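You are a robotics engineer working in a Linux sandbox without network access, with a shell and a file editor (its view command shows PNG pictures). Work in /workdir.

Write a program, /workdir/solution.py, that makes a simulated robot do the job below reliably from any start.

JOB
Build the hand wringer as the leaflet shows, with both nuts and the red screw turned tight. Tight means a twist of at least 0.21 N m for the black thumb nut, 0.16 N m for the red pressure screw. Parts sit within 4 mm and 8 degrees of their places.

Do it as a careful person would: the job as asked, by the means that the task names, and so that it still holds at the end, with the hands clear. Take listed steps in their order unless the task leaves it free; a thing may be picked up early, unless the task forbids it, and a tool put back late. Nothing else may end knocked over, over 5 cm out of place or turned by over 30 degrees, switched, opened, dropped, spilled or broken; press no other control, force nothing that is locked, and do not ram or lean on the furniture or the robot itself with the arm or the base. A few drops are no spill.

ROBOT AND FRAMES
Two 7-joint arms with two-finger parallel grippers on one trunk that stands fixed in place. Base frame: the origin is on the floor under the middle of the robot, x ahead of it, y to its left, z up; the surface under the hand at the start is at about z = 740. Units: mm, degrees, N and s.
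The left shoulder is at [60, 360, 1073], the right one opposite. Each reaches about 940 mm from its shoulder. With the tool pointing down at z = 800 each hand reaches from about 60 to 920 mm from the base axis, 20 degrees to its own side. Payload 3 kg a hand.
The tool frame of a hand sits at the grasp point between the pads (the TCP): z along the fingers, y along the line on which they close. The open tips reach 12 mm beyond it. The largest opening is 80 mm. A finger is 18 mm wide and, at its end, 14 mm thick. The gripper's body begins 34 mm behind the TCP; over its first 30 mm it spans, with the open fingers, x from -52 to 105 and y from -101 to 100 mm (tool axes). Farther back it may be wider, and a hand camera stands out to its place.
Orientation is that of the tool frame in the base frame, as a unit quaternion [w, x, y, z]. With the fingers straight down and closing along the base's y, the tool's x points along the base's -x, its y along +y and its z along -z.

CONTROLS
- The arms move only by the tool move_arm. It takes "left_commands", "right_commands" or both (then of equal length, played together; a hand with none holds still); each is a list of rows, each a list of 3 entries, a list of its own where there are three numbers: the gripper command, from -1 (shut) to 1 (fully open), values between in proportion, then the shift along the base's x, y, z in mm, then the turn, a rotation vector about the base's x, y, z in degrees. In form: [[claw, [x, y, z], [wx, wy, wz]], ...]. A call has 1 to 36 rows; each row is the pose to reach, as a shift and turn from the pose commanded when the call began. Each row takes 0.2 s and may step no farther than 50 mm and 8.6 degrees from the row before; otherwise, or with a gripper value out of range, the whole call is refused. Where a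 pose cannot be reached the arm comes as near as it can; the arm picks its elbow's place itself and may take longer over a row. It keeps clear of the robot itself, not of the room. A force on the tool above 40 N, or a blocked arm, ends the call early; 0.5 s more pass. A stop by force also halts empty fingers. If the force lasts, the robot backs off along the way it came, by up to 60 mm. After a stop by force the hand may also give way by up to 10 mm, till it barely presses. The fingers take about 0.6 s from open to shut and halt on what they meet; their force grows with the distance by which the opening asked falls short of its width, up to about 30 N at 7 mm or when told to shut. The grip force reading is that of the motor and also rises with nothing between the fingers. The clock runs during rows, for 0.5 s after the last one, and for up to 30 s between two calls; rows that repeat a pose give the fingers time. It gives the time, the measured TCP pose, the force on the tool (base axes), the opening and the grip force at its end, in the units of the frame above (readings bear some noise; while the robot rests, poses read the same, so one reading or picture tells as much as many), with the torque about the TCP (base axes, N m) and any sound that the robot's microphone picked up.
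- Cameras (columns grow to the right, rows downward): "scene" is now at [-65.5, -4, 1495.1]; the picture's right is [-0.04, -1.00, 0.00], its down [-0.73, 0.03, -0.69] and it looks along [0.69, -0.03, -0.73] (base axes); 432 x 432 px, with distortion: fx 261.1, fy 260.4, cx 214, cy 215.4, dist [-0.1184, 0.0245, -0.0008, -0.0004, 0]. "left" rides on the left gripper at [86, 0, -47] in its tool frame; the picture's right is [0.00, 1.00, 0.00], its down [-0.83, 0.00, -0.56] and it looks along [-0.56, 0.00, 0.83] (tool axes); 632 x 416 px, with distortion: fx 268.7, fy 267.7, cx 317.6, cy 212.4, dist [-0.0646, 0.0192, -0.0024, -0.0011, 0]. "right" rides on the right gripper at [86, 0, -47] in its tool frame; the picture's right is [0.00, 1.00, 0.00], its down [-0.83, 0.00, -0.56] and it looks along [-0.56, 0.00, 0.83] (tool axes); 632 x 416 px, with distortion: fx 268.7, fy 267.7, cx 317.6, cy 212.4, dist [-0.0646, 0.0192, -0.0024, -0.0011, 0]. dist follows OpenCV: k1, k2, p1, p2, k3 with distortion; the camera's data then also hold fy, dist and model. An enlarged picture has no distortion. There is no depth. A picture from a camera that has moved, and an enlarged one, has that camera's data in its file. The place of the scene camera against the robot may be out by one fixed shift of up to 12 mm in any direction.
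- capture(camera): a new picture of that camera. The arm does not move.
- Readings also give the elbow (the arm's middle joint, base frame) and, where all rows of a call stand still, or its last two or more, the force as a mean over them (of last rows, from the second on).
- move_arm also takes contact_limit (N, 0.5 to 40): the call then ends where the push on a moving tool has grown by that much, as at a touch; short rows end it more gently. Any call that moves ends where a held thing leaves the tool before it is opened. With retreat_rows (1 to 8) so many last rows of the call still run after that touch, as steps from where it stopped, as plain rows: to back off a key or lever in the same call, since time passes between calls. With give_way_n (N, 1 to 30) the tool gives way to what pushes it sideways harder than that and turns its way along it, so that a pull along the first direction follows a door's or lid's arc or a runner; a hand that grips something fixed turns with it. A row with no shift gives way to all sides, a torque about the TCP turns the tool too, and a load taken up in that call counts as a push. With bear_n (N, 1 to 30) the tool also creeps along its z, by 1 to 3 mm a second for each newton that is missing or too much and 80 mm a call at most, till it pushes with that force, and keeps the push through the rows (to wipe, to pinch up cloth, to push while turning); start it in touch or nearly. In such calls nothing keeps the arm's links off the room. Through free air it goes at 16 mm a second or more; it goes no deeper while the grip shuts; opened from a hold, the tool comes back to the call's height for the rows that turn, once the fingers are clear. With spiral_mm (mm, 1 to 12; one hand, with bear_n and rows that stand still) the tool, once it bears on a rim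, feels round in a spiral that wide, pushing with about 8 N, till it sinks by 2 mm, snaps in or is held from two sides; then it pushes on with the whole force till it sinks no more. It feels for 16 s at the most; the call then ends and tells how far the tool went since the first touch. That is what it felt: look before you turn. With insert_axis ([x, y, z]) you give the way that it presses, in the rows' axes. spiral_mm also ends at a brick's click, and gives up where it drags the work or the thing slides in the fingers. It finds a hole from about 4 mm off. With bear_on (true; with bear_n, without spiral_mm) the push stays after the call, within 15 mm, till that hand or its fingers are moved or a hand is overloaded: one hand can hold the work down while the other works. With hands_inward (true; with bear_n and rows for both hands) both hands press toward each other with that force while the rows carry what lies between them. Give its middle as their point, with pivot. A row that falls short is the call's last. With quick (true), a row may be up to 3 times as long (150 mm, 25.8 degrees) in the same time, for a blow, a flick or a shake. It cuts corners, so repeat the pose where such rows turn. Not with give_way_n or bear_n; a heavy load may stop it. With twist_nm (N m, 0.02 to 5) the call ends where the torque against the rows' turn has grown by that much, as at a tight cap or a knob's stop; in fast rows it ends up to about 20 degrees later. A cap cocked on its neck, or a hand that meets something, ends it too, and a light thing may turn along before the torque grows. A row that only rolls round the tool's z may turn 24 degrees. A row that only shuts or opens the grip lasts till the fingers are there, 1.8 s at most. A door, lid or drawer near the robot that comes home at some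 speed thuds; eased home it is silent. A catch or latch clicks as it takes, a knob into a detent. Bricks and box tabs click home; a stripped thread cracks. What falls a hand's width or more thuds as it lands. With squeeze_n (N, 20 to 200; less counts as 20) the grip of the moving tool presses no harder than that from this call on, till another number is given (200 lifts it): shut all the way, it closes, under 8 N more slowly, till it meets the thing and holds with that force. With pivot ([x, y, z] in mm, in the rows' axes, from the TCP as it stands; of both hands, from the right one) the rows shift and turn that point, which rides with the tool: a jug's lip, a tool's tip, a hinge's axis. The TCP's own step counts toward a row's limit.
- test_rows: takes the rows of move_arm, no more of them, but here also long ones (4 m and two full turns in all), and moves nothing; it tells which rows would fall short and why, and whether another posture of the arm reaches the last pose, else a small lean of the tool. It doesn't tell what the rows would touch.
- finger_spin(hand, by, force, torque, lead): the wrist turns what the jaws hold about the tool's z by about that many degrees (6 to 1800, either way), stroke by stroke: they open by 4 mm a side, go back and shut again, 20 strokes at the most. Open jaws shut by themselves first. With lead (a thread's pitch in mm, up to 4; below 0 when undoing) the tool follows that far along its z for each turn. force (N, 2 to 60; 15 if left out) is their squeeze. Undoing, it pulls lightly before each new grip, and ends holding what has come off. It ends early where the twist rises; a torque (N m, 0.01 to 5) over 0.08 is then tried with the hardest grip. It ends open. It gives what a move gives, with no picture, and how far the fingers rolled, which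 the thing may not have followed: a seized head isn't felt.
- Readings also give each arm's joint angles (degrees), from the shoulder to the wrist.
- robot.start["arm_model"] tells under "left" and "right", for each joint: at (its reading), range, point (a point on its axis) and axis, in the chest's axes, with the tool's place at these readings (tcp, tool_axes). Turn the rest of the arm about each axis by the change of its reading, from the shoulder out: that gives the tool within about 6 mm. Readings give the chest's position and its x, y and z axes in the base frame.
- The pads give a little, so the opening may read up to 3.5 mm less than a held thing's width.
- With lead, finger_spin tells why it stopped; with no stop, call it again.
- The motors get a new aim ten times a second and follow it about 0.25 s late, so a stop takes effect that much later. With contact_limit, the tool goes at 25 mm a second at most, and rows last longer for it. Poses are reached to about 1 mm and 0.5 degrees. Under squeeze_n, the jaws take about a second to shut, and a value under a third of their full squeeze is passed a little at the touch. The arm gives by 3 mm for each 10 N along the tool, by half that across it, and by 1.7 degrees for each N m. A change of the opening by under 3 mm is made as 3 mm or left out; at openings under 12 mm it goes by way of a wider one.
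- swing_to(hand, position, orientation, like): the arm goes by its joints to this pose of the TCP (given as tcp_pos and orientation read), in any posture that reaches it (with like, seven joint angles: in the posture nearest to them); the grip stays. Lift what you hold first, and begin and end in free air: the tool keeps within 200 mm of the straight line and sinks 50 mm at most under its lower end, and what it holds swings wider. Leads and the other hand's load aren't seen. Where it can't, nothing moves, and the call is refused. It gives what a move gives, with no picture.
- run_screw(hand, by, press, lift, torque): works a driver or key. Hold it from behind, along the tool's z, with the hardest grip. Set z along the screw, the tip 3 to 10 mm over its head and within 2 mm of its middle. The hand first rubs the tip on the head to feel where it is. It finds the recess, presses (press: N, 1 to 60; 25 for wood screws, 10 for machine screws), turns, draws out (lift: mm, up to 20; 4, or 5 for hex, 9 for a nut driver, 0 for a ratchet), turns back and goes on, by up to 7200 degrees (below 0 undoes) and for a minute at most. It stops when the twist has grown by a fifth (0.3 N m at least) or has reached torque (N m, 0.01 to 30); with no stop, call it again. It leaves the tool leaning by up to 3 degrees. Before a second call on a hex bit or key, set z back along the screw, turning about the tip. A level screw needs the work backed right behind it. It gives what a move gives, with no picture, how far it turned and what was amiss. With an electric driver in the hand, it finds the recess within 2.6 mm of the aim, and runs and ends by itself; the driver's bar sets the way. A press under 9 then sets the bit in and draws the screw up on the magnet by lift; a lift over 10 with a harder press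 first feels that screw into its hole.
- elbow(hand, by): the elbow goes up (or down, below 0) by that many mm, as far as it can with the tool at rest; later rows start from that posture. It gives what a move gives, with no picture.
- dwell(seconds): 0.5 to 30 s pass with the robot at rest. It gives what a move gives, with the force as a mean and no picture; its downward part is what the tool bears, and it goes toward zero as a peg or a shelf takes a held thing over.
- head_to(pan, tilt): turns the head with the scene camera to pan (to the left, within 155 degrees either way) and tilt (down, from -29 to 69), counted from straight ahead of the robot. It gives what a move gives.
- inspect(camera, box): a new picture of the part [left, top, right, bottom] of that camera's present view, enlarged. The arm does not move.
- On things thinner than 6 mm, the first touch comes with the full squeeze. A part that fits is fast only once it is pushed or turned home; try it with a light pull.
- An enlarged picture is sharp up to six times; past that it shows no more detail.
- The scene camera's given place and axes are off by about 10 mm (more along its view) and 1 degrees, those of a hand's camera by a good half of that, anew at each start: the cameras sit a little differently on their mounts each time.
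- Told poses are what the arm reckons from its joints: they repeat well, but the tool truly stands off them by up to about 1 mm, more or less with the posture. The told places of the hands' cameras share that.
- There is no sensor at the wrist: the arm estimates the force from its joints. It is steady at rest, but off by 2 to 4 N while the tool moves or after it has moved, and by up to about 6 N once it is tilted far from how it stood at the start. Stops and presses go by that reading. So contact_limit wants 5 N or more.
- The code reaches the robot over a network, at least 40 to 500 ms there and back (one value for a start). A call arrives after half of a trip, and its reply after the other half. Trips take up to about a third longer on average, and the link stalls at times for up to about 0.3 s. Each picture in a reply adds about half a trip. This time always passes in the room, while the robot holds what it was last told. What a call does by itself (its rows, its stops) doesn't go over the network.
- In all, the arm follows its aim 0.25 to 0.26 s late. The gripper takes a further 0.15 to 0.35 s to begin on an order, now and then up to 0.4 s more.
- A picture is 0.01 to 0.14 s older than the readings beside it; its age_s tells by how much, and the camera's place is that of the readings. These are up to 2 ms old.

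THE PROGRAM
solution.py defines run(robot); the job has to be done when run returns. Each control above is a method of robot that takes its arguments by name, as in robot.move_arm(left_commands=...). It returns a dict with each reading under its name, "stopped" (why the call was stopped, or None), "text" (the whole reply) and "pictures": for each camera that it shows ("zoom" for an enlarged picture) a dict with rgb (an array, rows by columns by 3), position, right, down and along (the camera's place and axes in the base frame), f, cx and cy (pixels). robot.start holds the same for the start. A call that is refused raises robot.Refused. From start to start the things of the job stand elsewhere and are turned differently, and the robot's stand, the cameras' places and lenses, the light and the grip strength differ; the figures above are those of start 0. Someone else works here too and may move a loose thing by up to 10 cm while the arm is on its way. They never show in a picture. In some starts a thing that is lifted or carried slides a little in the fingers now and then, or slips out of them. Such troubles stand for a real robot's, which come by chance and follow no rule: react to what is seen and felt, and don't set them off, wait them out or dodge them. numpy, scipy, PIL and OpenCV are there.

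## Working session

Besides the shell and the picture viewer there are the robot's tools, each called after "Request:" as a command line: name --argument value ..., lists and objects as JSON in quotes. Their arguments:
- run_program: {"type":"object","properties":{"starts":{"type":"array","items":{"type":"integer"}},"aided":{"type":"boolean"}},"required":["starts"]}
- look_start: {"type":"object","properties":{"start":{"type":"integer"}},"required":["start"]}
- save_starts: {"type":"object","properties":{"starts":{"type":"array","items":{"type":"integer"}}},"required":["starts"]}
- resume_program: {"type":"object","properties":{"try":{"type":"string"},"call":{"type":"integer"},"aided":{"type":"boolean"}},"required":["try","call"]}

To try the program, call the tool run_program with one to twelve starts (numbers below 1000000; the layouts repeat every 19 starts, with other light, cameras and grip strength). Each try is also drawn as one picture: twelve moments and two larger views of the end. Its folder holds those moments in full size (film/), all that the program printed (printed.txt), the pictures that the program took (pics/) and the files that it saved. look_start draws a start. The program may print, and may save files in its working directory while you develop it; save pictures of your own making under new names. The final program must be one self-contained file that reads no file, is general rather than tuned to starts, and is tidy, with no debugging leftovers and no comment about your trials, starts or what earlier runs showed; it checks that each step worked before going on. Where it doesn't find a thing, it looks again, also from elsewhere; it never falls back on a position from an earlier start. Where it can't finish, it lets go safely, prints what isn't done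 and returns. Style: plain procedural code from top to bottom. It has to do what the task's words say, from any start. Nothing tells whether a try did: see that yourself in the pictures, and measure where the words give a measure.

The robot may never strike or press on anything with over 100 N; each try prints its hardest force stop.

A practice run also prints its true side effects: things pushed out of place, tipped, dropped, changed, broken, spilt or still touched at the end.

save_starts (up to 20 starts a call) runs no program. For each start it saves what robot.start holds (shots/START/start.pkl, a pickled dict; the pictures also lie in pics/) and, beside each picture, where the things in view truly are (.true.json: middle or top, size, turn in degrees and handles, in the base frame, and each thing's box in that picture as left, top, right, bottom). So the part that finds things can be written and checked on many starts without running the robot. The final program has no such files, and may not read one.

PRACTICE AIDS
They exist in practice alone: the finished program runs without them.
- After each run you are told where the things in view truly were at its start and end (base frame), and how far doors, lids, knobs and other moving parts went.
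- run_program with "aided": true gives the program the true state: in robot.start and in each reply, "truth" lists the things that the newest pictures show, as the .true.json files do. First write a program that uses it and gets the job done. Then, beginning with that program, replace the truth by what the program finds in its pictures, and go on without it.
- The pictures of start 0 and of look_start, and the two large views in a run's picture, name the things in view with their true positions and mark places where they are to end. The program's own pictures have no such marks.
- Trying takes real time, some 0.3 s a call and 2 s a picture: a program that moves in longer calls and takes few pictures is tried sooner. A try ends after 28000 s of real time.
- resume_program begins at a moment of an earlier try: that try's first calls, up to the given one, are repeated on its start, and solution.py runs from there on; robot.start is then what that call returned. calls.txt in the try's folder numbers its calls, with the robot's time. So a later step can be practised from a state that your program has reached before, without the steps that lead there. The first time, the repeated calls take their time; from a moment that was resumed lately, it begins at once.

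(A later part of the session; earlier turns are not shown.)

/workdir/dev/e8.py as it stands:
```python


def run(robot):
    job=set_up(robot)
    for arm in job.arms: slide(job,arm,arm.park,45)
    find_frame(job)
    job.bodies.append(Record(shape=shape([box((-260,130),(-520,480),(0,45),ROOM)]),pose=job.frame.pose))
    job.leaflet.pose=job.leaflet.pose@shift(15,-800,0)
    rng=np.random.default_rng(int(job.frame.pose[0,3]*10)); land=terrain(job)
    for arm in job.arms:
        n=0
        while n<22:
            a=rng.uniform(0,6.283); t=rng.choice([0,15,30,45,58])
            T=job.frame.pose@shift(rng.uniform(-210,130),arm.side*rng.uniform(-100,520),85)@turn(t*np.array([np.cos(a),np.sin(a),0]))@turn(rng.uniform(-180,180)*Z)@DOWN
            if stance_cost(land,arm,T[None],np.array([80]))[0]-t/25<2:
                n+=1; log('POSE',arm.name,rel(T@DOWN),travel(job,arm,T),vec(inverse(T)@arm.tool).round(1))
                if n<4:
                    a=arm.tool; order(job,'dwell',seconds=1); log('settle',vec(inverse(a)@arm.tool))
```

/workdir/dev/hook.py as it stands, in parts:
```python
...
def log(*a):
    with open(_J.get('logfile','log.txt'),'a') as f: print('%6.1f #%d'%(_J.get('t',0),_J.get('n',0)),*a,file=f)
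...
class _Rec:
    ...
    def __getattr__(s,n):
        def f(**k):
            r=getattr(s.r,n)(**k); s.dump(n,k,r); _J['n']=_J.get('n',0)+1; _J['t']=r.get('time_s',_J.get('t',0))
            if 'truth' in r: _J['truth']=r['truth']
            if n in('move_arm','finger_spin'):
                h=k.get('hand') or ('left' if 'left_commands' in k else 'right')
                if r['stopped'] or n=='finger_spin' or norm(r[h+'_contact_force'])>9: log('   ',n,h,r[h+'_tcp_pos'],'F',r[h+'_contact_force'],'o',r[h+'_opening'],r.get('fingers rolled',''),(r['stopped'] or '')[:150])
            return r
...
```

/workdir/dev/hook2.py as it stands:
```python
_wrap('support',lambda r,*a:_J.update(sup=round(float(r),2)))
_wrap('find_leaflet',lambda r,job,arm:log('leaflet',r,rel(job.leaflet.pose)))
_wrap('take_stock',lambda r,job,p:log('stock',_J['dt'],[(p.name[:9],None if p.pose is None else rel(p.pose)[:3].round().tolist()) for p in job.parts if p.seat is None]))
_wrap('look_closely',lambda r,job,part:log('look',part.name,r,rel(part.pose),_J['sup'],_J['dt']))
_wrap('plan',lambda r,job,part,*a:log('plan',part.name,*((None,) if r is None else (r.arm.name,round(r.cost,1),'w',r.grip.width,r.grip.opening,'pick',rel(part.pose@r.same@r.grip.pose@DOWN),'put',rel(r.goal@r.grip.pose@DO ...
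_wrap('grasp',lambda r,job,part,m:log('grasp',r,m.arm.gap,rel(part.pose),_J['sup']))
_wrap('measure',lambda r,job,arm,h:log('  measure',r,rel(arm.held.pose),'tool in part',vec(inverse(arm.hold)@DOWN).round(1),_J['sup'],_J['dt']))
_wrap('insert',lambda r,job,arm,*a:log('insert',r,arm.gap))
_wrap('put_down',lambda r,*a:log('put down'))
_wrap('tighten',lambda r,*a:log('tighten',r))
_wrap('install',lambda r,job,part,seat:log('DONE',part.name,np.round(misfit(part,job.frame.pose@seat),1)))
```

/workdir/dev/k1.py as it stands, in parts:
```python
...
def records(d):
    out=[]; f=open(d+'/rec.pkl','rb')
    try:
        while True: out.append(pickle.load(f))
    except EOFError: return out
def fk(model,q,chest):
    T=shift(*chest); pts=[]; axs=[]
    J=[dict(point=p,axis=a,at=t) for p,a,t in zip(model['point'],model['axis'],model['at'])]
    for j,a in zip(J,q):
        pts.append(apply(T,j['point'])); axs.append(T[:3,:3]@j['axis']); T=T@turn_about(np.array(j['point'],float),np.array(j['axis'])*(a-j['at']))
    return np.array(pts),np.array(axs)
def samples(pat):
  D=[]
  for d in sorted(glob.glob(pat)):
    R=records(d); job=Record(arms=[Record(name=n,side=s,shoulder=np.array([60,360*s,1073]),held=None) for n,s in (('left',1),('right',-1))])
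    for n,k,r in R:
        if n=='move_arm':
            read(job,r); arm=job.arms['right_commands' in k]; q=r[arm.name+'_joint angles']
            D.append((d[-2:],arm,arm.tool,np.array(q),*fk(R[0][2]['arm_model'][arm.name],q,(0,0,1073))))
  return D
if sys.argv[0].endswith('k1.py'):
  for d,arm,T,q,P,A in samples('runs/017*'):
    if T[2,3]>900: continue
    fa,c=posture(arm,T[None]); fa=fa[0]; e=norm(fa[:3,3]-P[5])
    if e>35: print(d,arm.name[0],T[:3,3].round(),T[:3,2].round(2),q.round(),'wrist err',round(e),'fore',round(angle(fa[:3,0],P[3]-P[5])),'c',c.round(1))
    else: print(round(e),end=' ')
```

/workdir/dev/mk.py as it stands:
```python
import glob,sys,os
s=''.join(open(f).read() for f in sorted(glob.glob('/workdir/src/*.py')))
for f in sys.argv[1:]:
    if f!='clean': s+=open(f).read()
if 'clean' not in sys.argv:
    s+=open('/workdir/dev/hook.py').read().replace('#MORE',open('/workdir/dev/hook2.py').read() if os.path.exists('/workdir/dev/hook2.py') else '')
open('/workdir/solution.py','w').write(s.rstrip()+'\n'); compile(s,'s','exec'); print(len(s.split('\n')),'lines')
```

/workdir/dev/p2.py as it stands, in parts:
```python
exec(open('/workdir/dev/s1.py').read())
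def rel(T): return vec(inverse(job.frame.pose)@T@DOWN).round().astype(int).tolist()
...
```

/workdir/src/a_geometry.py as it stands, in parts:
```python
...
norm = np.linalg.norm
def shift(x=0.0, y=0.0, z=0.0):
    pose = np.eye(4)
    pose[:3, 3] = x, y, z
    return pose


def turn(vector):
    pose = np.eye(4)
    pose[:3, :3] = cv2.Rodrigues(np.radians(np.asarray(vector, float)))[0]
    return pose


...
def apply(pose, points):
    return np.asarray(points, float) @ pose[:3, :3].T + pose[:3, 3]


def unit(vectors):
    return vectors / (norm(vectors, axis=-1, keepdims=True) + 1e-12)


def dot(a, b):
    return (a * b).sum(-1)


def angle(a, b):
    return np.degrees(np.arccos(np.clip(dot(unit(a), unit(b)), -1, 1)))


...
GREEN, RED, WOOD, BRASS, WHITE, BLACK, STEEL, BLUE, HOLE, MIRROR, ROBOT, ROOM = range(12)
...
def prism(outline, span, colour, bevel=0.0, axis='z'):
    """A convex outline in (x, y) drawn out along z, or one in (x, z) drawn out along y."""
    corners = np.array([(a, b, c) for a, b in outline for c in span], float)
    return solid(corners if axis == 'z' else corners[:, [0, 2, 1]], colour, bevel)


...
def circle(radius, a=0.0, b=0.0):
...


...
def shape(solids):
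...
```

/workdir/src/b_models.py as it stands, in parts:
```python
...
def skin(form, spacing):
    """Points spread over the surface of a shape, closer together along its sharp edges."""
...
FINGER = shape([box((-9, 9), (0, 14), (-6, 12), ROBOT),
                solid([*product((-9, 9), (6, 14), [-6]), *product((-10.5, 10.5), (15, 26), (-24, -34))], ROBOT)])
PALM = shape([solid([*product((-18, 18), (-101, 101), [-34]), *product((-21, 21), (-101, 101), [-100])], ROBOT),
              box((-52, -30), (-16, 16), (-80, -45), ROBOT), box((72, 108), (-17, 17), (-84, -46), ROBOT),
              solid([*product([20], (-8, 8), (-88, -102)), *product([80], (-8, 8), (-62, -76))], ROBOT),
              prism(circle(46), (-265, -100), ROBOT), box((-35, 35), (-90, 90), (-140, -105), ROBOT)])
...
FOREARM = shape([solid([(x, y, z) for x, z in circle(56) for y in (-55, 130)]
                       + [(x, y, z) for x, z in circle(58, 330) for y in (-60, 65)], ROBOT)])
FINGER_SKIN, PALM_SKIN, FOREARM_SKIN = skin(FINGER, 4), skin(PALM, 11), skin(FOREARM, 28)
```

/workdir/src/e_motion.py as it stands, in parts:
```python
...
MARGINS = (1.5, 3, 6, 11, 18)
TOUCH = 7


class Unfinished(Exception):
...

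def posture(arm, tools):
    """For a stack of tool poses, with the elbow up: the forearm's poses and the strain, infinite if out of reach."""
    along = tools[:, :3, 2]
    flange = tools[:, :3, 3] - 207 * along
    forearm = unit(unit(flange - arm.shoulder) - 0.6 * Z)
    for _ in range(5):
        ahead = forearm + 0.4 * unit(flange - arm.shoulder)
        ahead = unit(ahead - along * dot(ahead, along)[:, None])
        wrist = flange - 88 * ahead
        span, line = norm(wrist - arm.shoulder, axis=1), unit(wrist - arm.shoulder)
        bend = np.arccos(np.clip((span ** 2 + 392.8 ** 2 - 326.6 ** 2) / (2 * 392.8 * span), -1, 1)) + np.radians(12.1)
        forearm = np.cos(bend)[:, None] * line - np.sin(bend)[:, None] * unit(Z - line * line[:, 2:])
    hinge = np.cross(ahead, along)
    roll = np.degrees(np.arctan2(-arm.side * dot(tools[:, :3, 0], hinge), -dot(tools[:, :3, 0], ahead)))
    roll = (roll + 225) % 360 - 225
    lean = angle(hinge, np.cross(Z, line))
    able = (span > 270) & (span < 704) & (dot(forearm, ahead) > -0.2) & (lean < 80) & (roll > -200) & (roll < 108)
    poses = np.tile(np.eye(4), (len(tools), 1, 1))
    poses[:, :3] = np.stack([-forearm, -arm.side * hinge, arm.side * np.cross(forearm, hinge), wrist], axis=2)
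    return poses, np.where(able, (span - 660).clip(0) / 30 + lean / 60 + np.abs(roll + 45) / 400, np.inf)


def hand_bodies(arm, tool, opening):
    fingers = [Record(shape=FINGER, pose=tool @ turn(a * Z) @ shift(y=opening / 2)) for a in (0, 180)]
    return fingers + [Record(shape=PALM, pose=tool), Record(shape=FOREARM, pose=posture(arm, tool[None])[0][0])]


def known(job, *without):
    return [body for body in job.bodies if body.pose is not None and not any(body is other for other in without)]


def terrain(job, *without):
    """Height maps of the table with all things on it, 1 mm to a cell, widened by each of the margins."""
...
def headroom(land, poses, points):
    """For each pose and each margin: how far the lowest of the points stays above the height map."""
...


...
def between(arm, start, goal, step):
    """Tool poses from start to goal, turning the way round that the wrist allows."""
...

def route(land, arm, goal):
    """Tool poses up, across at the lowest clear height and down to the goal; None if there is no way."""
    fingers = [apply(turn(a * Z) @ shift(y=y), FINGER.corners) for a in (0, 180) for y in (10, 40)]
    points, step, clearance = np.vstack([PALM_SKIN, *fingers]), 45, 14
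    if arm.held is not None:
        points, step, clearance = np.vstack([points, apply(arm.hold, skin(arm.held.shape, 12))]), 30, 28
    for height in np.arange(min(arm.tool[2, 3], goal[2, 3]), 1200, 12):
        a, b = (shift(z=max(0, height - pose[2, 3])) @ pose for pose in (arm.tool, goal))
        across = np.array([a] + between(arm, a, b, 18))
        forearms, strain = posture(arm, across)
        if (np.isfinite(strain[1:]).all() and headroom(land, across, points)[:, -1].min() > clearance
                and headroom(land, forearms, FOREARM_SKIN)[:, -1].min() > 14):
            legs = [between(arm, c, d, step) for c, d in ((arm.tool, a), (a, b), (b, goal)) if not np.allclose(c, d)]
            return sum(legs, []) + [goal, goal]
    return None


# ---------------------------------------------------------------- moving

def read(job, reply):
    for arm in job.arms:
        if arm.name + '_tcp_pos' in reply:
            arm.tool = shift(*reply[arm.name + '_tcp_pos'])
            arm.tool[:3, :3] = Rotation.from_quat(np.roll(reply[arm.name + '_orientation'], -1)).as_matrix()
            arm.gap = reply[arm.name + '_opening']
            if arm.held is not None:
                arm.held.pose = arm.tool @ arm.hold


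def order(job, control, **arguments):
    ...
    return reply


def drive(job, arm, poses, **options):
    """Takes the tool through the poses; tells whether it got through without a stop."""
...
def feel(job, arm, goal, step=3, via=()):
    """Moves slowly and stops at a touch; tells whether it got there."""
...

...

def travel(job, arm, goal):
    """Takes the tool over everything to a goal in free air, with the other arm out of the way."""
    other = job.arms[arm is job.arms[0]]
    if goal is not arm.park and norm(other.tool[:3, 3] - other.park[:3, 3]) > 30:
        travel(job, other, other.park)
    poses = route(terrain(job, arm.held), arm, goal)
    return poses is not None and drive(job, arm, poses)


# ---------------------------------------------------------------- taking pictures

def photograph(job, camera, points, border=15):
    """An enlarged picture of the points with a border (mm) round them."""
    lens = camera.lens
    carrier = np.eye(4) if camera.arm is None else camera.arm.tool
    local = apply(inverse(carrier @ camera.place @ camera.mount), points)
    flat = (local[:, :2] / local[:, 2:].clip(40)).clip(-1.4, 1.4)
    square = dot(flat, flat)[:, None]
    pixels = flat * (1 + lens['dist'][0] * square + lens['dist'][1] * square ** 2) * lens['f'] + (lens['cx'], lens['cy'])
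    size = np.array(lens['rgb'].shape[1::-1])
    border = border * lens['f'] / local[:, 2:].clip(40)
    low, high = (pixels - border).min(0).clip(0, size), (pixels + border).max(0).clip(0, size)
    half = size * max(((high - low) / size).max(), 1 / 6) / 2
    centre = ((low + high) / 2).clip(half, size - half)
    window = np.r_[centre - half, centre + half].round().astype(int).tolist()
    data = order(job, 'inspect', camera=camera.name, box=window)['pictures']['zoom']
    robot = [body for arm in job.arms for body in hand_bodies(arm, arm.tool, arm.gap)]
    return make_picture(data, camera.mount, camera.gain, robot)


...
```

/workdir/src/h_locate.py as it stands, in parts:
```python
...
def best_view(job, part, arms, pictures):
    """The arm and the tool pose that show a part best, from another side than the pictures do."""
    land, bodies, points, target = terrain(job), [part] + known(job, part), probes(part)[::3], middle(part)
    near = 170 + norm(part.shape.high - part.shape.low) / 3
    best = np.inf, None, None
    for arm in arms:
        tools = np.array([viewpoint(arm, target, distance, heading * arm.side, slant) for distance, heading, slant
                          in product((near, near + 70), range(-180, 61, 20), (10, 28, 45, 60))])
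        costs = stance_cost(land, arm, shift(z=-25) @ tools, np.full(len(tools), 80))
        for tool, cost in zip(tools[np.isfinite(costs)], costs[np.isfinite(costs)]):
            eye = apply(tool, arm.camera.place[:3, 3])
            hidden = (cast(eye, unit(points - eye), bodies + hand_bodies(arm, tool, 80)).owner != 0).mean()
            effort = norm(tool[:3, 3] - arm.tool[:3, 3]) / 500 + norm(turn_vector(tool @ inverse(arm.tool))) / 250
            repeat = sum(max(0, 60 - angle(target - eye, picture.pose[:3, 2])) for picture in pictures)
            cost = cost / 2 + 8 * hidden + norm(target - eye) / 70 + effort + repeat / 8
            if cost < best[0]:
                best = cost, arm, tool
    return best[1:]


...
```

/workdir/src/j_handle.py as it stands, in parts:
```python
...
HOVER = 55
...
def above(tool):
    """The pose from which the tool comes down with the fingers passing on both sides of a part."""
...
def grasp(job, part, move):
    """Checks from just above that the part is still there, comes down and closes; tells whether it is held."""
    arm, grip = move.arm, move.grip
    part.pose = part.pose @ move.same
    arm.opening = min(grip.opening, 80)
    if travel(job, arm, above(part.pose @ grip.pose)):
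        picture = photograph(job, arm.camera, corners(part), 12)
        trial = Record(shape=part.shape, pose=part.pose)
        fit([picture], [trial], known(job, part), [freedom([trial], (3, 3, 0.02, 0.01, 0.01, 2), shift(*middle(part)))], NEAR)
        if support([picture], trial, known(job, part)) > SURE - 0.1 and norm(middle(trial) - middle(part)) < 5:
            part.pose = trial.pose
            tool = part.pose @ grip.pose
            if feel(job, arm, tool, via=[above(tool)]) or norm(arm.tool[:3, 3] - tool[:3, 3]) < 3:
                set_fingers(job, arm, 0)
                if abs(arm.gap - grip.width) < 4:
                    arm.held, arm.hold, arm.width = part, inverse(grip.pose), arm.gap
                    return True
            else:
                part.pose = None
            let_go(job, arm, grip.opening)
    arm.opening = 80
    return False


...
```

```bash
cd /workdir; python3 - <<'EOF'
def sub(f,a,b):
    s=open(f).read(); assert a in s,(f,a); open(f,'w').write(s.replace(a,b,1))
f='src/e_motion.py'
s=open(f).read()
a=s.index('def posture'); b=s.index('def known')
s=s[:a]+'''def forearm_poses(arm, wrist, forearm, hinge):
    poses = np.tile(np.eye(4), (len(wrist), 1, 1))
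    poses[:, :3] = np.stack([-forearm, -arm.side * hinge, arm.side * np.cross(forearm, hinge), wrist], axis=2)
    return poses


def posture(arm, tools):
    """For a stack of tool poses, with the elbow up: the forearm's poses and the strain, infinite if out of reach."""
    along = tools[:, :3, 2]
    flange = tools[:, :3, 3] - 207 * along
    forearm = unit(flange - arm.shoulder)
    for _ in range(6):
        ahead = forearm + BLEND * unit(flange - arm.shoulder)
        ahead = unit(ahead - along * dot(ahead, along)[:, None])
        wrist = flange - 88 * ahead
        span, line = norm(wrist - arm.shoulder, axis=1), unit(wrist - arm.shoulder)
        bend = np.arccos(np.clip((span ** 2 + 392.8 ** 2 - 326.6 ** 2) / (2 * 392.8 * span), -1, 1)) + np.radians(12.1)
        forearm = np.cos(bend)[:, None] * line - np.sin(bend)[:, None] * unit(Z - line * line[:, 2:])
    hinge = np.cross(ahead, along)
    roll = np.degrees(np.arctan2(-arm.side * dot(tools[:, :3, 0], hinge), -dot(tools[:, :3, 0], ahead)))
    roll = (roll + 225) % 360 - 225
    lean = angle(hinge, np.cross(Z, line))
    strain = (span - 660).clip(0) / 30 + np.abs(roll + 45) / 400 + lean / 60 + (lean - 60).clip(0) / 5
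    strain += 10 * (0.1 - dot(forearm, ahead)).clip(0)
    return forearm_poses(arm, wrist, forearm, hinge), np.where((span > 250) & (span < 704) & (roll > -200) & (roll < 108), strain, np.inf)


def forearm_now(arm):
    """The forearm's pose as the readings show it."""
    link = arm.tool @ turn(arm.joints[6] * Z)
    wrist, hinge = apply(link, (88, 0, -207)), link[:3, 1]
    forearm = apply(turn(12.1 * unit(np.cross(arm.elbow - arm.shoulder, wrist - arm.elbow))), wrist - arm.elbow)
    return forearm_poses(arm, wrist[None], unit(forearm - hinge * dot(forearm, hinge))[None], hinge[None])[0]


def hand_bodies(tool, opening):
    fingers = [Record(shape=FINGER, pose=tool @ turn(a * Z) @ shift(y=opening / 2)) for a in (0, 180)]
    return fingers + [Record(shape=PALM, pose=tool)]


'''+s[b:]
s=s.replace("TOUCH = 7\n","TOUCH = 7\nBLEND = 0.4\n")
a=s.index('def route('); b=s.index('# ---------------------------------------------------------------- moving')
s=s[:a]+'''def route(land, arm, goal):
    """Tool poses up, across and down towards the goal, as far as they are clear in any posture of the arm;
    None if there is no way."""
    fingers = [apply(turn(a * Z) @ shift(y=y), FINGER.corners) for a in (0, 180) for y in (10, 40)]
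    points, step, clearance = np.vstack([PALM_SKIN, SWEEP_SKIN, *fingers]), 45, 14
    if arm.held is not None:
        points, step, clearance = np.vstack([points, apply(arm.hold, skin(arm.held.shape, 12))]), 30, 28
    low = shift(z=max(0, 14 - headroom(land, goal[None], SWEEP_SKIN)[0, -1])) @ goal
    for height in np.arange(min(arm.tool[2, 3], low[2, 3]), 1200, 12):
        a, b = (shift(z=max(0, height - pose[2, 3])) @ pose for pose in (arm.tool, low))
        if headroom(land, np.array([a] + between(arm, a, b, 18)), points)[:, -1].min() > clearance:
            legs = [between(arm, c, d, step) for c, d in ((arm.tool, a), (a, b), (b, low)) if not np.allclose(c, d)]
            return sum(legs, []) + [low, low]
    return None


'''+s[b:]
s=s.replace("""            arm.gap = reply[arm.name + '_opening']
""","""            arm.gap = reply[arm.name + '_opening']
            arm.joints, arm.elbow = np.array(reply[arm.name + '_joint angles']), np.array(reply[arm.name + '_elbow'])
""")
a=s.index('def travel('); b=s.index('# ---------------------------------------------------------------- taking pictures')
s=s[:a]+'''def has_room(land, arm, goal):
    """Whether the forearm, as it stands now, stays clear when the tool goes down to the goal."""
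    pose = shift(*goal[:3, 3] - arm.tool[:3, 3]) @ forearm_now(arm)
    return headroom(land, pose[None], FOREARM_SKIN)[0, 2] > 2


def travel(job, arm, goal, further=0):
    """Takes the tool over everything to a goal in free air, with the other arm out of the way; tells whether
    it got there with room to go down so much further."""
    other = job.arms[arm is job.arms[0]]
    if goal is not arm.park and norm(other.tool[:3, 3] - other.park[:3, 3]) > 30:
        travel(job, other, other.park)
    land = terrain(job, arm.held)
    poses = route(land, arm, goal)
    if poses is None or not drive(job, arm, poses):
        return False
    if abs(dot(arm.elbow - arm.shoulder, unit(np.cross(forearm_now(arm)[:3, 3] - arm.shoulder, Z)))) > 20:
        order(job, 'elbow', hand=arm.name, by=200)
    if not has_room(land, arm, shift(z=-further) @ goal):
        return False
    return norm(goal[:3, 3] - arm.tool[:3, 3]) < 3 or feel(job, arm, goal, 10)


'''+s[b:]
s=s.replace("""    robot = [body for arm in job.arms for body in hand_bodies(arm, arm.tool, arm.gap)]
""","""    robot = [body for arm in job.arms for body in hand_bodies(arm.tool, arm.gap) + [Record(shape=FOREARM, pose=forearm_now(arm))]]
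""")
open(f,'w').write(s)
sub('src/h_locate.py','hand_bodies(arm, tool, 80)','hand_bodies(tool, 80)')
sub('dev/s1.py','hand_bodies(arm,','hand_bodies(')
sub('src/b_models.py',"FINGER_SKIN, PALM_SKIN, FOREARM_SKIN = skin(FINGER, 4), skin(PALM, 11), skin(FOREARM, 28)\n","""# The room round the hand that the forearm's end may take up, whatever the posture.
SWEEP = shape([prism(circle(200), (-265, -150), ROBOT)])
FINGER_SKIN, PALM_SKIN, FOREARM_SKIN, SWEEP_SKIN = skin(FINGER, 4), skin(PALM, 11), skin(FOREARM, 22), skin(SWEEP, 30)
""")
sub('src/j_handle.py',"if travel(job, arm, above(part.pose @ grip.pose)):","if travel(job, arm, above(part.pose @ grip.pose), HOVER):")
sub('dev/hook.py',"            if n in('move_arm','finger_spin'):","            if n in('elbow','swing_to'): log('   ',n,k['hand'],r[k['hand']+'_joint angles'],r['stopped'] or '')\n            if n in('move_arm','finger_spin'):")
s=open('dev/e8.py').read(); s=s[:s.index("                if n<4:")]; open('dev/e8.py','w').write(s.replace("-t/25<2","-t/25<3"))
s=open('dev/k1.py').read(); s=s[:s.index("def samples")]+'''def samples(pat):
  D=[]
  for d in sorted(glob.glob(pat)):
    R=records(d); job=Record(arms=[Record(name=n,side=s,shoulder=np.array([60,360*s,1073]),held=None) for n,s in (('left',1),('right',-1))])
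    for l in open(d+'/log.txt'):
        if 'POSE' in l and 'True' in l:
            n,k,r=R[int(l.split('#')[1].split()[0])]; read(job,r); arm=job.arms['right' in l]
            D.append((d[-2:],Record(**vars(arm)),*fk(R[0][2]['arm_model'][arm.name],arm.joints,(0,0,1073))))
  return D
if sys.argv[0].endswith('k1.py'):
  D=samples(sys.argv[1])
  print('now vs fk',max(norm(forearm_now(a)[:3,3]-P[5]) for d,a,P,A in D),max(angle(forearm_now(a)[:3,0],A[4]) for d,a,P,A in D),max(angle(forearm_now(a)[:3,1],-a.side*A[5]) for d,a,P,A in D))
  for BLEND in (0,.1,.2,.6,.4):
    E=[norm(posture(a,a.tool[None])[0][0][:3,3]-P[5]) for d,a,P,A in D]; print(BLEND,np.percentile(E,[50,80,90,95,100]))
  for (d,a,P,A),e in zip(D,E):
    if e>15 or abs(a.joints[2])>60: print(d,a.name[0],a.tool[:3,3].round(),a.tool[:3,2].round(2),a.joints.round(),round(e),posture(a,a.tool[None])[1].round(1))
'''
open('dev/k1.py','w').write(s)
EOF
python3 dev/mk.py dev/e8.py; python3 dev/k1.py 'runs/017*' | head -6
```

```text
1431 lines
now vs fk 176.57419797376488 179.94474387443253 179.13122008393916
0 [ 19.28  41.46  64.   100.64 174.46]
0.1 [ 20.3   40.54  56.46  73.26 157.32]
0.2 [ 22.02  40.42  52.86  67.93 144.84]
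0.6 [23.72 41.36 56.42 64.98 78.69]
0.4 [22.17 41.31 53.92 67.59 94.32]
```

```bash
cd /workdir; sed -i 's/link = arm.tool @ turn(arm.joints\[6\] \* Z)/link = arm.tool @ turn(arm.side * arm.joints[6] * Z)/' src/e_motion.py; sed -i 's/\[:3,0\],A\[4\])/[:3,0],a.side*A[4])/' dev/k1.py; python3 dev/mk.py dev/e8.py; python3 dev/k1.py 'runs/017*' | head -1
```

```text
1431 lines
now vs fk 1.096201001155044 0.17952547234265379 0.21646339807662138
```

Request:
run_program --starts '[0,3,8]'

```text
start 0: the program ran to its end; ended at 322 s after 110 calls; force stops 1, the hardest at 186 N; side effects: none; picture: runs/018_start0/film.png
truly, at the start (base frame, mm): drip gutter middle [425.0, -435.0, 761.0], turned 0.0 degrees; crank roller middle [344.0, -22.0, 765.0], turned -90.0 degrees; plain roller middle [425.0, 226.0, 770.0], turned 0.0 degrees; bearing block middle [602.0, 416.0, 764.0], turned 47.0 degrees; red spring middle [600.0, 280.0, 761.0], turned -90.0 degrees; apron board middle [420.0, 315.0, 759.0], turned 0.0 degrees; bearing block middle [600.0, 340.0, 764.0], turned -90.0 degrees; red spring middle [600.0, 225.0, 761.0], turned -90.0 degrees; apron board middle [420.0, 397.0, 759.0], turned 0.0 degrees; black pressure beam middle [425.0, -260.0, 761.0], turned 0.0 degrees; green top bar middle [425.0, -342.0, 766.0], turned 0.0 degrees; black thumb nut middle [602.0, -244.0, 756.0], turned 22.0 degrees; black thumb nut middle [600.0, -340.0, 756.0], turned -90.0 degrees; red pressure screw middle [595.0, -430.0, 784.0], turned -90.0 degrees; screw holder middle [595.0, -430.0, 769.0], turned -90.0 degrees; wringer leaflet middle [812.0, -352.0, 873.0], turned -90.0 degrees
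truly, at the end (base frame, mm): drip gutter middle [425.0, -435.0, 761.0], turned 0.0 degrees; crank roller middle [344.0, -22.0, 766.0], turned -90.0 degrees; plain roller middle [425.0, 226.0, 770.0], turned 0.0 degrees; bearing block middle [602.0, 416.0, 764.0], turned 47.0 degrees; red spring middle [600.0, 280.0, 761.0], turned -90.0 degrees; apron board middle [420.0, 315.0, 759.0], turned 0.0 degrees; bearing block middle [600.0, 340.0, 764.0], turned -90.0 degrees; red spring middle [600.0, 225.0, 761.0], turned -90.0 degrees; apron board middle [420.0, 397.0, 759.0], turned 0.0 degrees; black pressure beam middle [425.0, -260.0, 761.0], turned 0.0 degrees; green top bar middle [425.0, -342.0, 766.0], turned 0.0 degrees; black thumb nut middle [602.0, -244.0, 756.0], turned 22.0 degrees; black thumb nut middle [600.0, -340.0, 756.0], turned -90.0 degrees; red pressure screw middle [595.0, -430.0, 784.0], turned -90.0 degrees; screw holder middle [595.0, -430.0, 769.0], turned -90.0 degrees; wringer leaflet middle [812.0, -352.0, 873.0], turned -90.0 degrees

start 3: the program ran to its end; ended at 348 s after 117 calls; force stops 0; side effects: none; picture: runs/018_start3/film.png
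truly, at the start (base frame, mm): drip gutter middle [525.0, -435.0, 761.0], turned 0.0 degrees; crank roller middle [444.0, -22.0, 765.0], turned -90.0 degrees; plain roller middle [525.0, 226.0, 770.0], turned 0.0 degrees; bearing block middle [700.0, 400.0, 764.0], turned -90.0 degrees; red spring middle [700.0, 280.0, 761.0], turned -90.0 degrees; apron board middle [520.0, 315.0, 759.0], turned 0.0 degrees; bearing block middle [700.0, 340.0, 764.0], turned -90.0 degrees; red spring middle [700.0, 225.0, 761.0], turned -90.0 degrees; apron board middle [520.0, 397.0, 759.0], turned 0.0 degrees; black pressure beam middle [525.0, -260.0, 761.0], turned 0.0 degrees; green top bar middle [525.0, -342.0, 766.0], turned 0.0 degrees; black thumb nut middle [702.0, -206.0, 756.0], turned -15.0 degrees; black thumb nut middle [700.0, -340.0, 756.0], turned -90.0 degrees; red pressure screw middle [695.0, -430.0, 784.0], turned -90.0 degrees; screw holder middle [695.0, -430.0, 769.0], turned -90.0 degrees; wringer frame middle [615.0, 0.0, 860.0], turned -90.0 degrees
truly, at the end (base frame, mm): drip gutter middle [525.0, -435.0, 761.0], turned 0.0 degrees; crank roller middle [444.0, -22.0, 765.0], turned -90.0 degrees; plain roller middle [525.0, 226.0, 770.0], turned 0.0 degrees; bearing block middle [700.0, 400.0, 764.0], turned -90.0 degrees; red spring middle [700.0, 280.0, 761.0], turned -90.0 degrees; apron board middle [520.0, 315.0, 759.0], turned 0.0 degrees; bearing block middle [700.0, 340.0, 764.0], turned -90.0 degrees; red spring middle [700.0, 225.0, 761.0], turned -90.0 degrees; apron board middle [520.0, 397.0, 759.0], turned 0.0 degrees; black pressure beam middle [525.0, -260.0, 761.0], turned 0.0 degrees; green top bar middle [525.0, -342.0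, 766.0], turned 0.0 degrees; black thumb nut middle [637.0, -187.0, 757.0], turned -18.0 degrees; black thumb nut middle [700.0, -340.0, 756.0], turned -90.0 degrees; red pressure screw middle [695.0, -430.0, 784.0], turned -90.0 degrees; screw holder middle [695.0, -430.0, 769.0], turned -90.0 degrees; wringer leaflet middle [878.0, -311.0, 873.0], turned -81.0 degrees

start 8: the program ran to its end; ended at 335 s after 108 calls; force stops 1, the hardest at 145 N; side effects: none; picture: runs/018_start8/film.png
truly, at the start (base frame, mm): drip gutter middle [425.0, -335.0, 761.0], turned 0.0 degrees; crank roller middle [344.0, 78.0, 765.0], turned -90.0 degrees; plain roller middle [425.0, 326.0, 770.0], turned 0.0 degrees; bearing block middle [614.0, 530.0, 764.0], turned 88.0 degrees; red spring middle [600.0, 380.0, 761.0], turned -90.0 degrees; apron board middle [420.0, 415.0, 759.0], turned 0.0 degrees; bearing block middle [600.0, 440.0, 764.0], turned -90.0 degrees; red spring middle [600.0, 325.0, 761.0], turned -90.0 degrees; apron board middle [420.0, 497.0, 759.0], turned 0.0 degrees; black pressure beam middle [425.0, -160.0, 761.0], turned 0.0 degrees; green top bar middle [425.0, -242.0, 766.0], turned 0.0 degrees; black thumb nut middle [600.0, -180.0, 756.0], turned -90.0 degrees; black thumb nut middle [600.0, -240.0, 756.0], turned -90.0 degrees; red pressure screw middle [587.0, -388.0, 769.0], turned -65.0 degrees; wringer leaflet middle [783.0, -207.0, 873.0], turned -80.0 degrees; screw holder middle [595.0, -330.0, 769.0], turned -90.0 degrees
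truly, at the end (base frame, mm): drip gutter middle [425.0, -335.0, 761.0], turned 0.0 degrees; crank roller middle [344.0, 78.0, 765.0], turned -90.0 degrees; plain roller middle [425.0, 326.0, 770.0], turned 0.0 degrees; bearing block middle [614.0, 530.0, 764.0], turned 88.0 degrees; red spring middle [600.0, 380.0, 761.0], turned -90.0 degrees; apron board middle [420.0, 415.0, 759.0], turned 0.0 degrees; bearing block middle [600.0, 440.0, 764.0], turned -90.0 degrees; red spring middle [600.0, 325.0, 761.0], turned -90.0 degrees; apron board middle [420.0, 497.0, 759.0], turned 0.0 degrees; black pressure beam middle [425.0, -160.0, 761.0], turned 0.0 degrees; green top bar middle [425.0, -242.0, 766.0], turned 0.0 degrees; black thumb nut middle [600.0, -180.0, 756.0], turned -90.0 degrees; black thumb nut middle [600.0, -240.0, 756.0], turned -90.0 degrees; red pressure screw middle [587.0, -388.0, 769.0], turned -65.0 degrees; screw holder middle [595.0, -330.0, 769.0], turned -90.0 degrees; wringer leaflet middle [783.0, -207.0, 873.0], turned -80.0 degrees
```

```bash
cd /workdir; grep -h "FAILED\|move_arm\|Error" runs/018*/log.txt | cut -c1-200; grep -c elbow runs/018*/log.txt; grep -B1 elbow runs/018_start0/calls.txt | head -12 | tr '\n' ';'; python3 dev/k1.py 'runs/018*'
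```

```text
 147.6 #54     move_arm left [390.6, 94.2, 849.6] F [1.4, -0.6, 0.4] o 80.0  stopped in row 8 (left hand): the force on the tool changed by as much as was asked; the commanded pose now lies on the row
 147.6 #54 TRAVEL FAILED left [ 391.02   94.11  834.     34.46 -146.38   -7.85] [ 390.6    94.2   849.6    34.33 -146.85   -8.12]
 175.9 #62     move_arm right [453.1, -157.8, 927.3] F [1.2, -0.8, 2.2] o 80.0  stopped in row 16 (right hand): the force on the tool passed its limit at 186 N (the readings are from after the stop); 
 175.9 #62 TRAVEL FAILED right [ 450.1  -157.41  834.    -44.02  174.53    0.  ] [ 453.1  -157.8   927.3   -43.43  174.09    0.54]
 226.1 #77     move_arm right [604.4, -366.3, 835.6] F [2.5, -1.3, 1.6] o 80.0  stopped in row 16 (right hand): the force on the tool changed by as much as was asked; the commanded pose now lies on th
 226.1 #77 TRAVEL FAILED right [ 604.42 -366.73  834.      5.18 -150.16   -6.33] [ 604.4  -366.3   835.6     5.45 -150.35   -6.23]
 234.8 #80     move_arm right [441.7, -239.5, 848.5] F [1.4, 0.1, 0.1] o 80.0  stopped in row 7 (right hand): the arm was blocked; the commanded pose is now the measured one
 234.8 #80 TRAVEL FAILED right [ 440.09 -238.63  834.     95.1   142.57  -45.74] [ 441.7  -239.5   848.5    95.67  142.35  -45.62]
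 246.6 #84     move_arm right [474.4, 65.8, 908.6] F [-0.3, -4.3, 2.7] o 80.0  stopped in row 2 (right hand): the force on the tool changed by as much as was asked; the commanded pose now lies on the 
 246.6 #84 TRAVEL FAILED right [ 473.98   65.98  834.   -150.14   41.97   29.09] [ 474.4    65.8   908.6  -149.38   41.76   28.11]
  41.8 #14 TRAVEL FAILED left [526.5  560.67 834.   118.21 -59.41  56.27] [532.8  545.7  846.6  138.97 -41.32  34.97]
  44.1 #15 TRAVEL FAILED left [ 482.24  577.06  834.   -160.26   81.95    0.  ] [495.5  566.8  837.6  157.89 -70.44  10.93]
  45.4 #16 TRAVEL FAILED left [555.03 622.97 834.   147.86 -46.85  61.27] [508.4  576.5  836.8  158.25 -65.37  22.31]
 101.5 #34 TRAVEL FAILED left [304.17 607.34 834.   125.1  -71.2  -44.81] [305.7  603.1  941.2  126.72 -70.4  -44.9 ]
 121.3 #39 TRAVEL FAILED left [ 339.47  112.28  834.   -174.56   43.92    0.  ] [312.   485.9  844.4   27.57 155.93  -5.8 ]
 122.4 #40 TRAVEL FAILED left [513.   455.95 834.   -29.26 162.41   1.47] [312.9  485.6  844.8   27.58 155.79  -5.81]
 123.5 #41 TRAVEL FAILED left [ 322.28  230.02  834.     59.13 -149.39  -37.08] [313.9  486.7  846.    27.58 155.79  -5.81]
 240.8 #81     move_arm right [609.9, -101.3, 894.8] F [-1.2, -2.1, 2.0] o 80.0  stopped in row 16 (right hand): the force on the tool passed its limit at 145 N (the readings are from after the stop);
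 240.8 #81 TRAVEL FAILED right [ 609.76 -100.98  834.     62.9   168.65   -0.  ] [ 609.9  -101.3   894.8   -62.71 -168.36   -0.36]
 262.2 #87 TRAVEL FAILED right [358.27 -36.48 834.   127.    84.5   19.8 ] [367.3  -55.5  845.8  123.4   93.47  16.08]
runs/018_start0/log.txt:19
runs/018_start3/log.txt:25
runs/018_start8/log.txt:22
7 17.1 s move_arm;8 18.0 s elbow;9 21.7 s move_arm;10 22.7 s elbow;11 26.6 s move_arm;12 27.4 s elbow;--;23 59.8 s move_arm;24 60.7 s elbow;--;33 89.7 s move_arm;34 90.8 s elbow;now vs fk 1.0772290763948522 0.20468661678101993 0.1822670084300641
0 [  7.82  17.2   34.94  94.92 172.05]
0.1 [  8.86  16.9   24.79  61.99 116.38]
0.2 [  9.67  18.02  24.53  54.95 110.41]
0.6 [13.11 22.83 34.79 56.27 93.87]
0.4 [ 11.94  20.58  32.35  54.96 100.92]
t0 l [456. 406. 834.] [-0.15 -0.47 -0.87] [  17.   14.  -31.  143.   43.   51. -201.] 20 [0.8]
t0 l [417.  96. 834.] [ 0.48  0.13 -0.87] [-17.  18.  53. 147. -92.  36. -44.] 36 [1.6]
t0 l [643. 152. 834.] [ 0. -0. -1.] [   3.   33.   17.  112.  -15.   38. -120.] 15 [0.2]
t0 l [450. 249. 834.] [ 0.14  0.21 -0.97] [ -4.   7.  18. 154. -49.  22.  13.] 27 [0.6]
t0 l [478. 524. 833.] [-0.01  0.26 -0.96] [ -17.   11.   -5.  147.  -40.   21. -169.] 19 [0.8]
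t0 l [457. 302. 833.] [ 0.24 -0.09 -0.97] [ -4.   8.  22. 159.  54.  -2. -47.] 48 [2.]
t0 r [ 482. -352.  834.] [-0.05  0.5  -0.87] [ -10.   12.    4.  144.   47.   41. -209.] 16 [1.]
t0 r [ 460. -248.  835.] [ 0.  0. -1.] [-27.  10.  39. 153. -18.  20. -22.] 20 [0.]
t0 r [ 535. -229.  835.] [-0.01  0.01 -1.  ] [ -9.  18.  22. 138. -14.  26.  75.] 16 [0.3]
t0 r [ 518. -434.  834.] [ 0.25  0.07 -0.96] [-51.  16.  35. 152. -19.   2. -47.] 44 [0.7]
t3 l [570. 241. 835.] [ 0. -0. -1.] [  -8.   21.   20.  132.  -15.   29. -168.] 17 [0.3]
t3 l [543. -55. 834.] [ 0.26  0.05 -0.97] [104.  66. -67. 109.  67.  47. 119.] 74 [0.7]
t3 l [500. 292. 835.] [-0.  0. -1.] [ 58.  16. -45. 147.  27.  25.  26.] 31 [0.2]
t3 l [439. 163. 834.] [ 0.25  0.43 -0.87] [118.  49. -70. 147.  36.  30. 118.] 76 [1.1]
t3 l [457. 415. 834.] [ 0.02 -0.25 -0.97] [  -9.    6.    0.  153.   36.   26. -180.] 16 [0.7]
t3 l [412. 342. 834.] [-0.04 -0.25 -0.97] [ 19.   1. -17. 161.  38.  25.  16.] 18 [0.6]
t3 r [ 502. -200.  833.] [ 0.03  0.25 -0.97] [  33.   14.  -11.  144.   47.   22. -156.] 26 [0.7]
t3 r [ 723. -501.  834.] [-0.01  0.26 -0.97] [  0.  44. -18.  91.  33.  56.   8.] 17 [0.4]
t3 r [ 410. -102.  834.] [ 0.1 -0.7 -0.7] [ 26.  25.  23. 127. -44.  72. -28.] 19 [0.6]
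t3 r [ 577. -284.  834.] [ 0.08 -0.24 -0.97] [  7.  20.   2. 132. -33.  30.  33.] 15 [0.6]
t3 r [ 484. -238.  834.] [-0.14  0.48 -0.87] [   6.   13.    4.  142.   49.   40. -154.] 17 [0.9]
t3 r [ 675. -243.  834.] [ 0.01  0.26 -0.97] [ 16.  32.  -8. 111.  32.  38.  49.] 16 [0.6]
t3 r [ 467. -351.  833.] [-0.02  0.5  -0.86] [-100.   72.   74.  146.  -63.   49. -209.] 97 [1.]
t3 r [ 610. -288.  834.] [ 0.37 -0.34 -0.87] [ 71.  42. -52. 135.  30.   7. 109.] 80 [1.3]
t3 r [499. -64. 835.] [-0.    0.01 -1.  ] [ 163.  -32. -132.  129.  -41.   36. -125.] 44 [0.3]
t3 r [541.  56. 833.] [-0.22  0.11 -0.97] [ 164.  -67. -113.   99.  -53.   64.  -14.] 56 [0.3]
t3 r [ 615. -501.  835.] [-0.36  0.34 -0.87] [ 127.  -47. -139.   97.  -16.   73. -157.] 26 [0.5]
t3 r [ 658. -293.  834.] [ 0.  0. -1.] [ 160.  -32. -154.  115.  -23.   37.   14.] 23 [0.1]
t3 r [ 681. -337.  834.] [ 0.48 -0.14 -0.86] [ 145.  -36. -145.  118.  -94.   22. -103.] 55 [1.7]
t8 l [350. 571. 834.] [-0.14  0.21 -0.97] [   1.    2.  -37.  161.  -39.   22. -107.] 18 [0.6]
t8 l [519. 425. 834.] [-0.4  -0.3  -0.87] [ 21.  28. -34. 122.  29.  66.  72.] 21 [0.5]
t8 l [373.  65. 835.] [ 0.  0. -1.] [ -1.  12.  40. 150. -21.  22. -50.] 23 [0.]
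t8 l [377. 176. 835.] [ 0.   -0.01 -1.  ] [-37.   4.  64. 162. -10.  16.  48.] 12 [0.2]
t8 l [407. 205. 834.] [ 0.4   0.58 -0.71] [-18.  17.  56. 151. -77.  61. -30.] 27 [1.]
t8 l [300. 619. 834.] [ 0.46 -0.18 -0.87] [  29.  -42. -111.  164.  -52.   13.   14.] 101 [1.]
t8 l [412. 548. 834.] [ 0. -0. -1.] [ 111.   -7. -142.  156.  -13.   19. -105.] 15 [0.2]
t8 l [472. 615. 834.] [-0.26  0.01 -0.97] [ 118.  -22. -148.  130.  -28.   47. -174.] 21 [0.5]
t8 l [546. 466. 834.] [ 0.02 -0.26 -0.97] [ 143.  -19. -158.  135.   15.   31.   45.] 3 [0.6]
t8 l [479. 628. 835.] [ 0. -0. -1.] [ 119.  -19. -154.  137.  -18.   27.   79.] 20 [0.3]
t8 l [398. 296. 833.] [-0.02 -0.49 -0.87] [101.  -8. -98. 161.  53.  27.  43.] 14 [1.]
t8 r [ 397. -243.  834.] [ 0.25 -0.43 -0.87] [ -5.   3.  30. 158. -65.  35.  62.] 25 [1.]
t8 r [ 474. -282.  834.] [ 0.01 -0.   -1.  ] [ 46.  10. -33. 152.  15.  20.  72.] 17 [0.3]
t8 r [ 559. -226.  834.] [-0.25  0.06 -0.97] [  41.   26.  -28.  123.   25.   50. -173.] 19 [0.4]
t8 r [ 454. -208.  835.] [-0.  0. -1.] [  60.   10.  -35.  152.   17.   21. -137.] 19 [0.2]
t8 r [ 456. -368.  834.] [ 0.13 -0.69 -0.71] [ 36.  11. -24. 150. -66.  45. -32.] 18 [1.]
t8 r [325.  88. 833.] [-0.05  0.26 -0.97] [ 65.  19.  -3. 137.  41.  16.  63.] 25 [0.7]
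t8 r [ 517. -242.  834.] [ 0.22  0.14 -0.97] [ 33.  15. -11. 146.  53.   7. -69.] 47 [0.9]
t8 r [ 526. -383.  834.] [-0.25 -0.07 -0.97] [ 41.  23. -41. 133.  16.  45. -92.] 22 [0.2]
```

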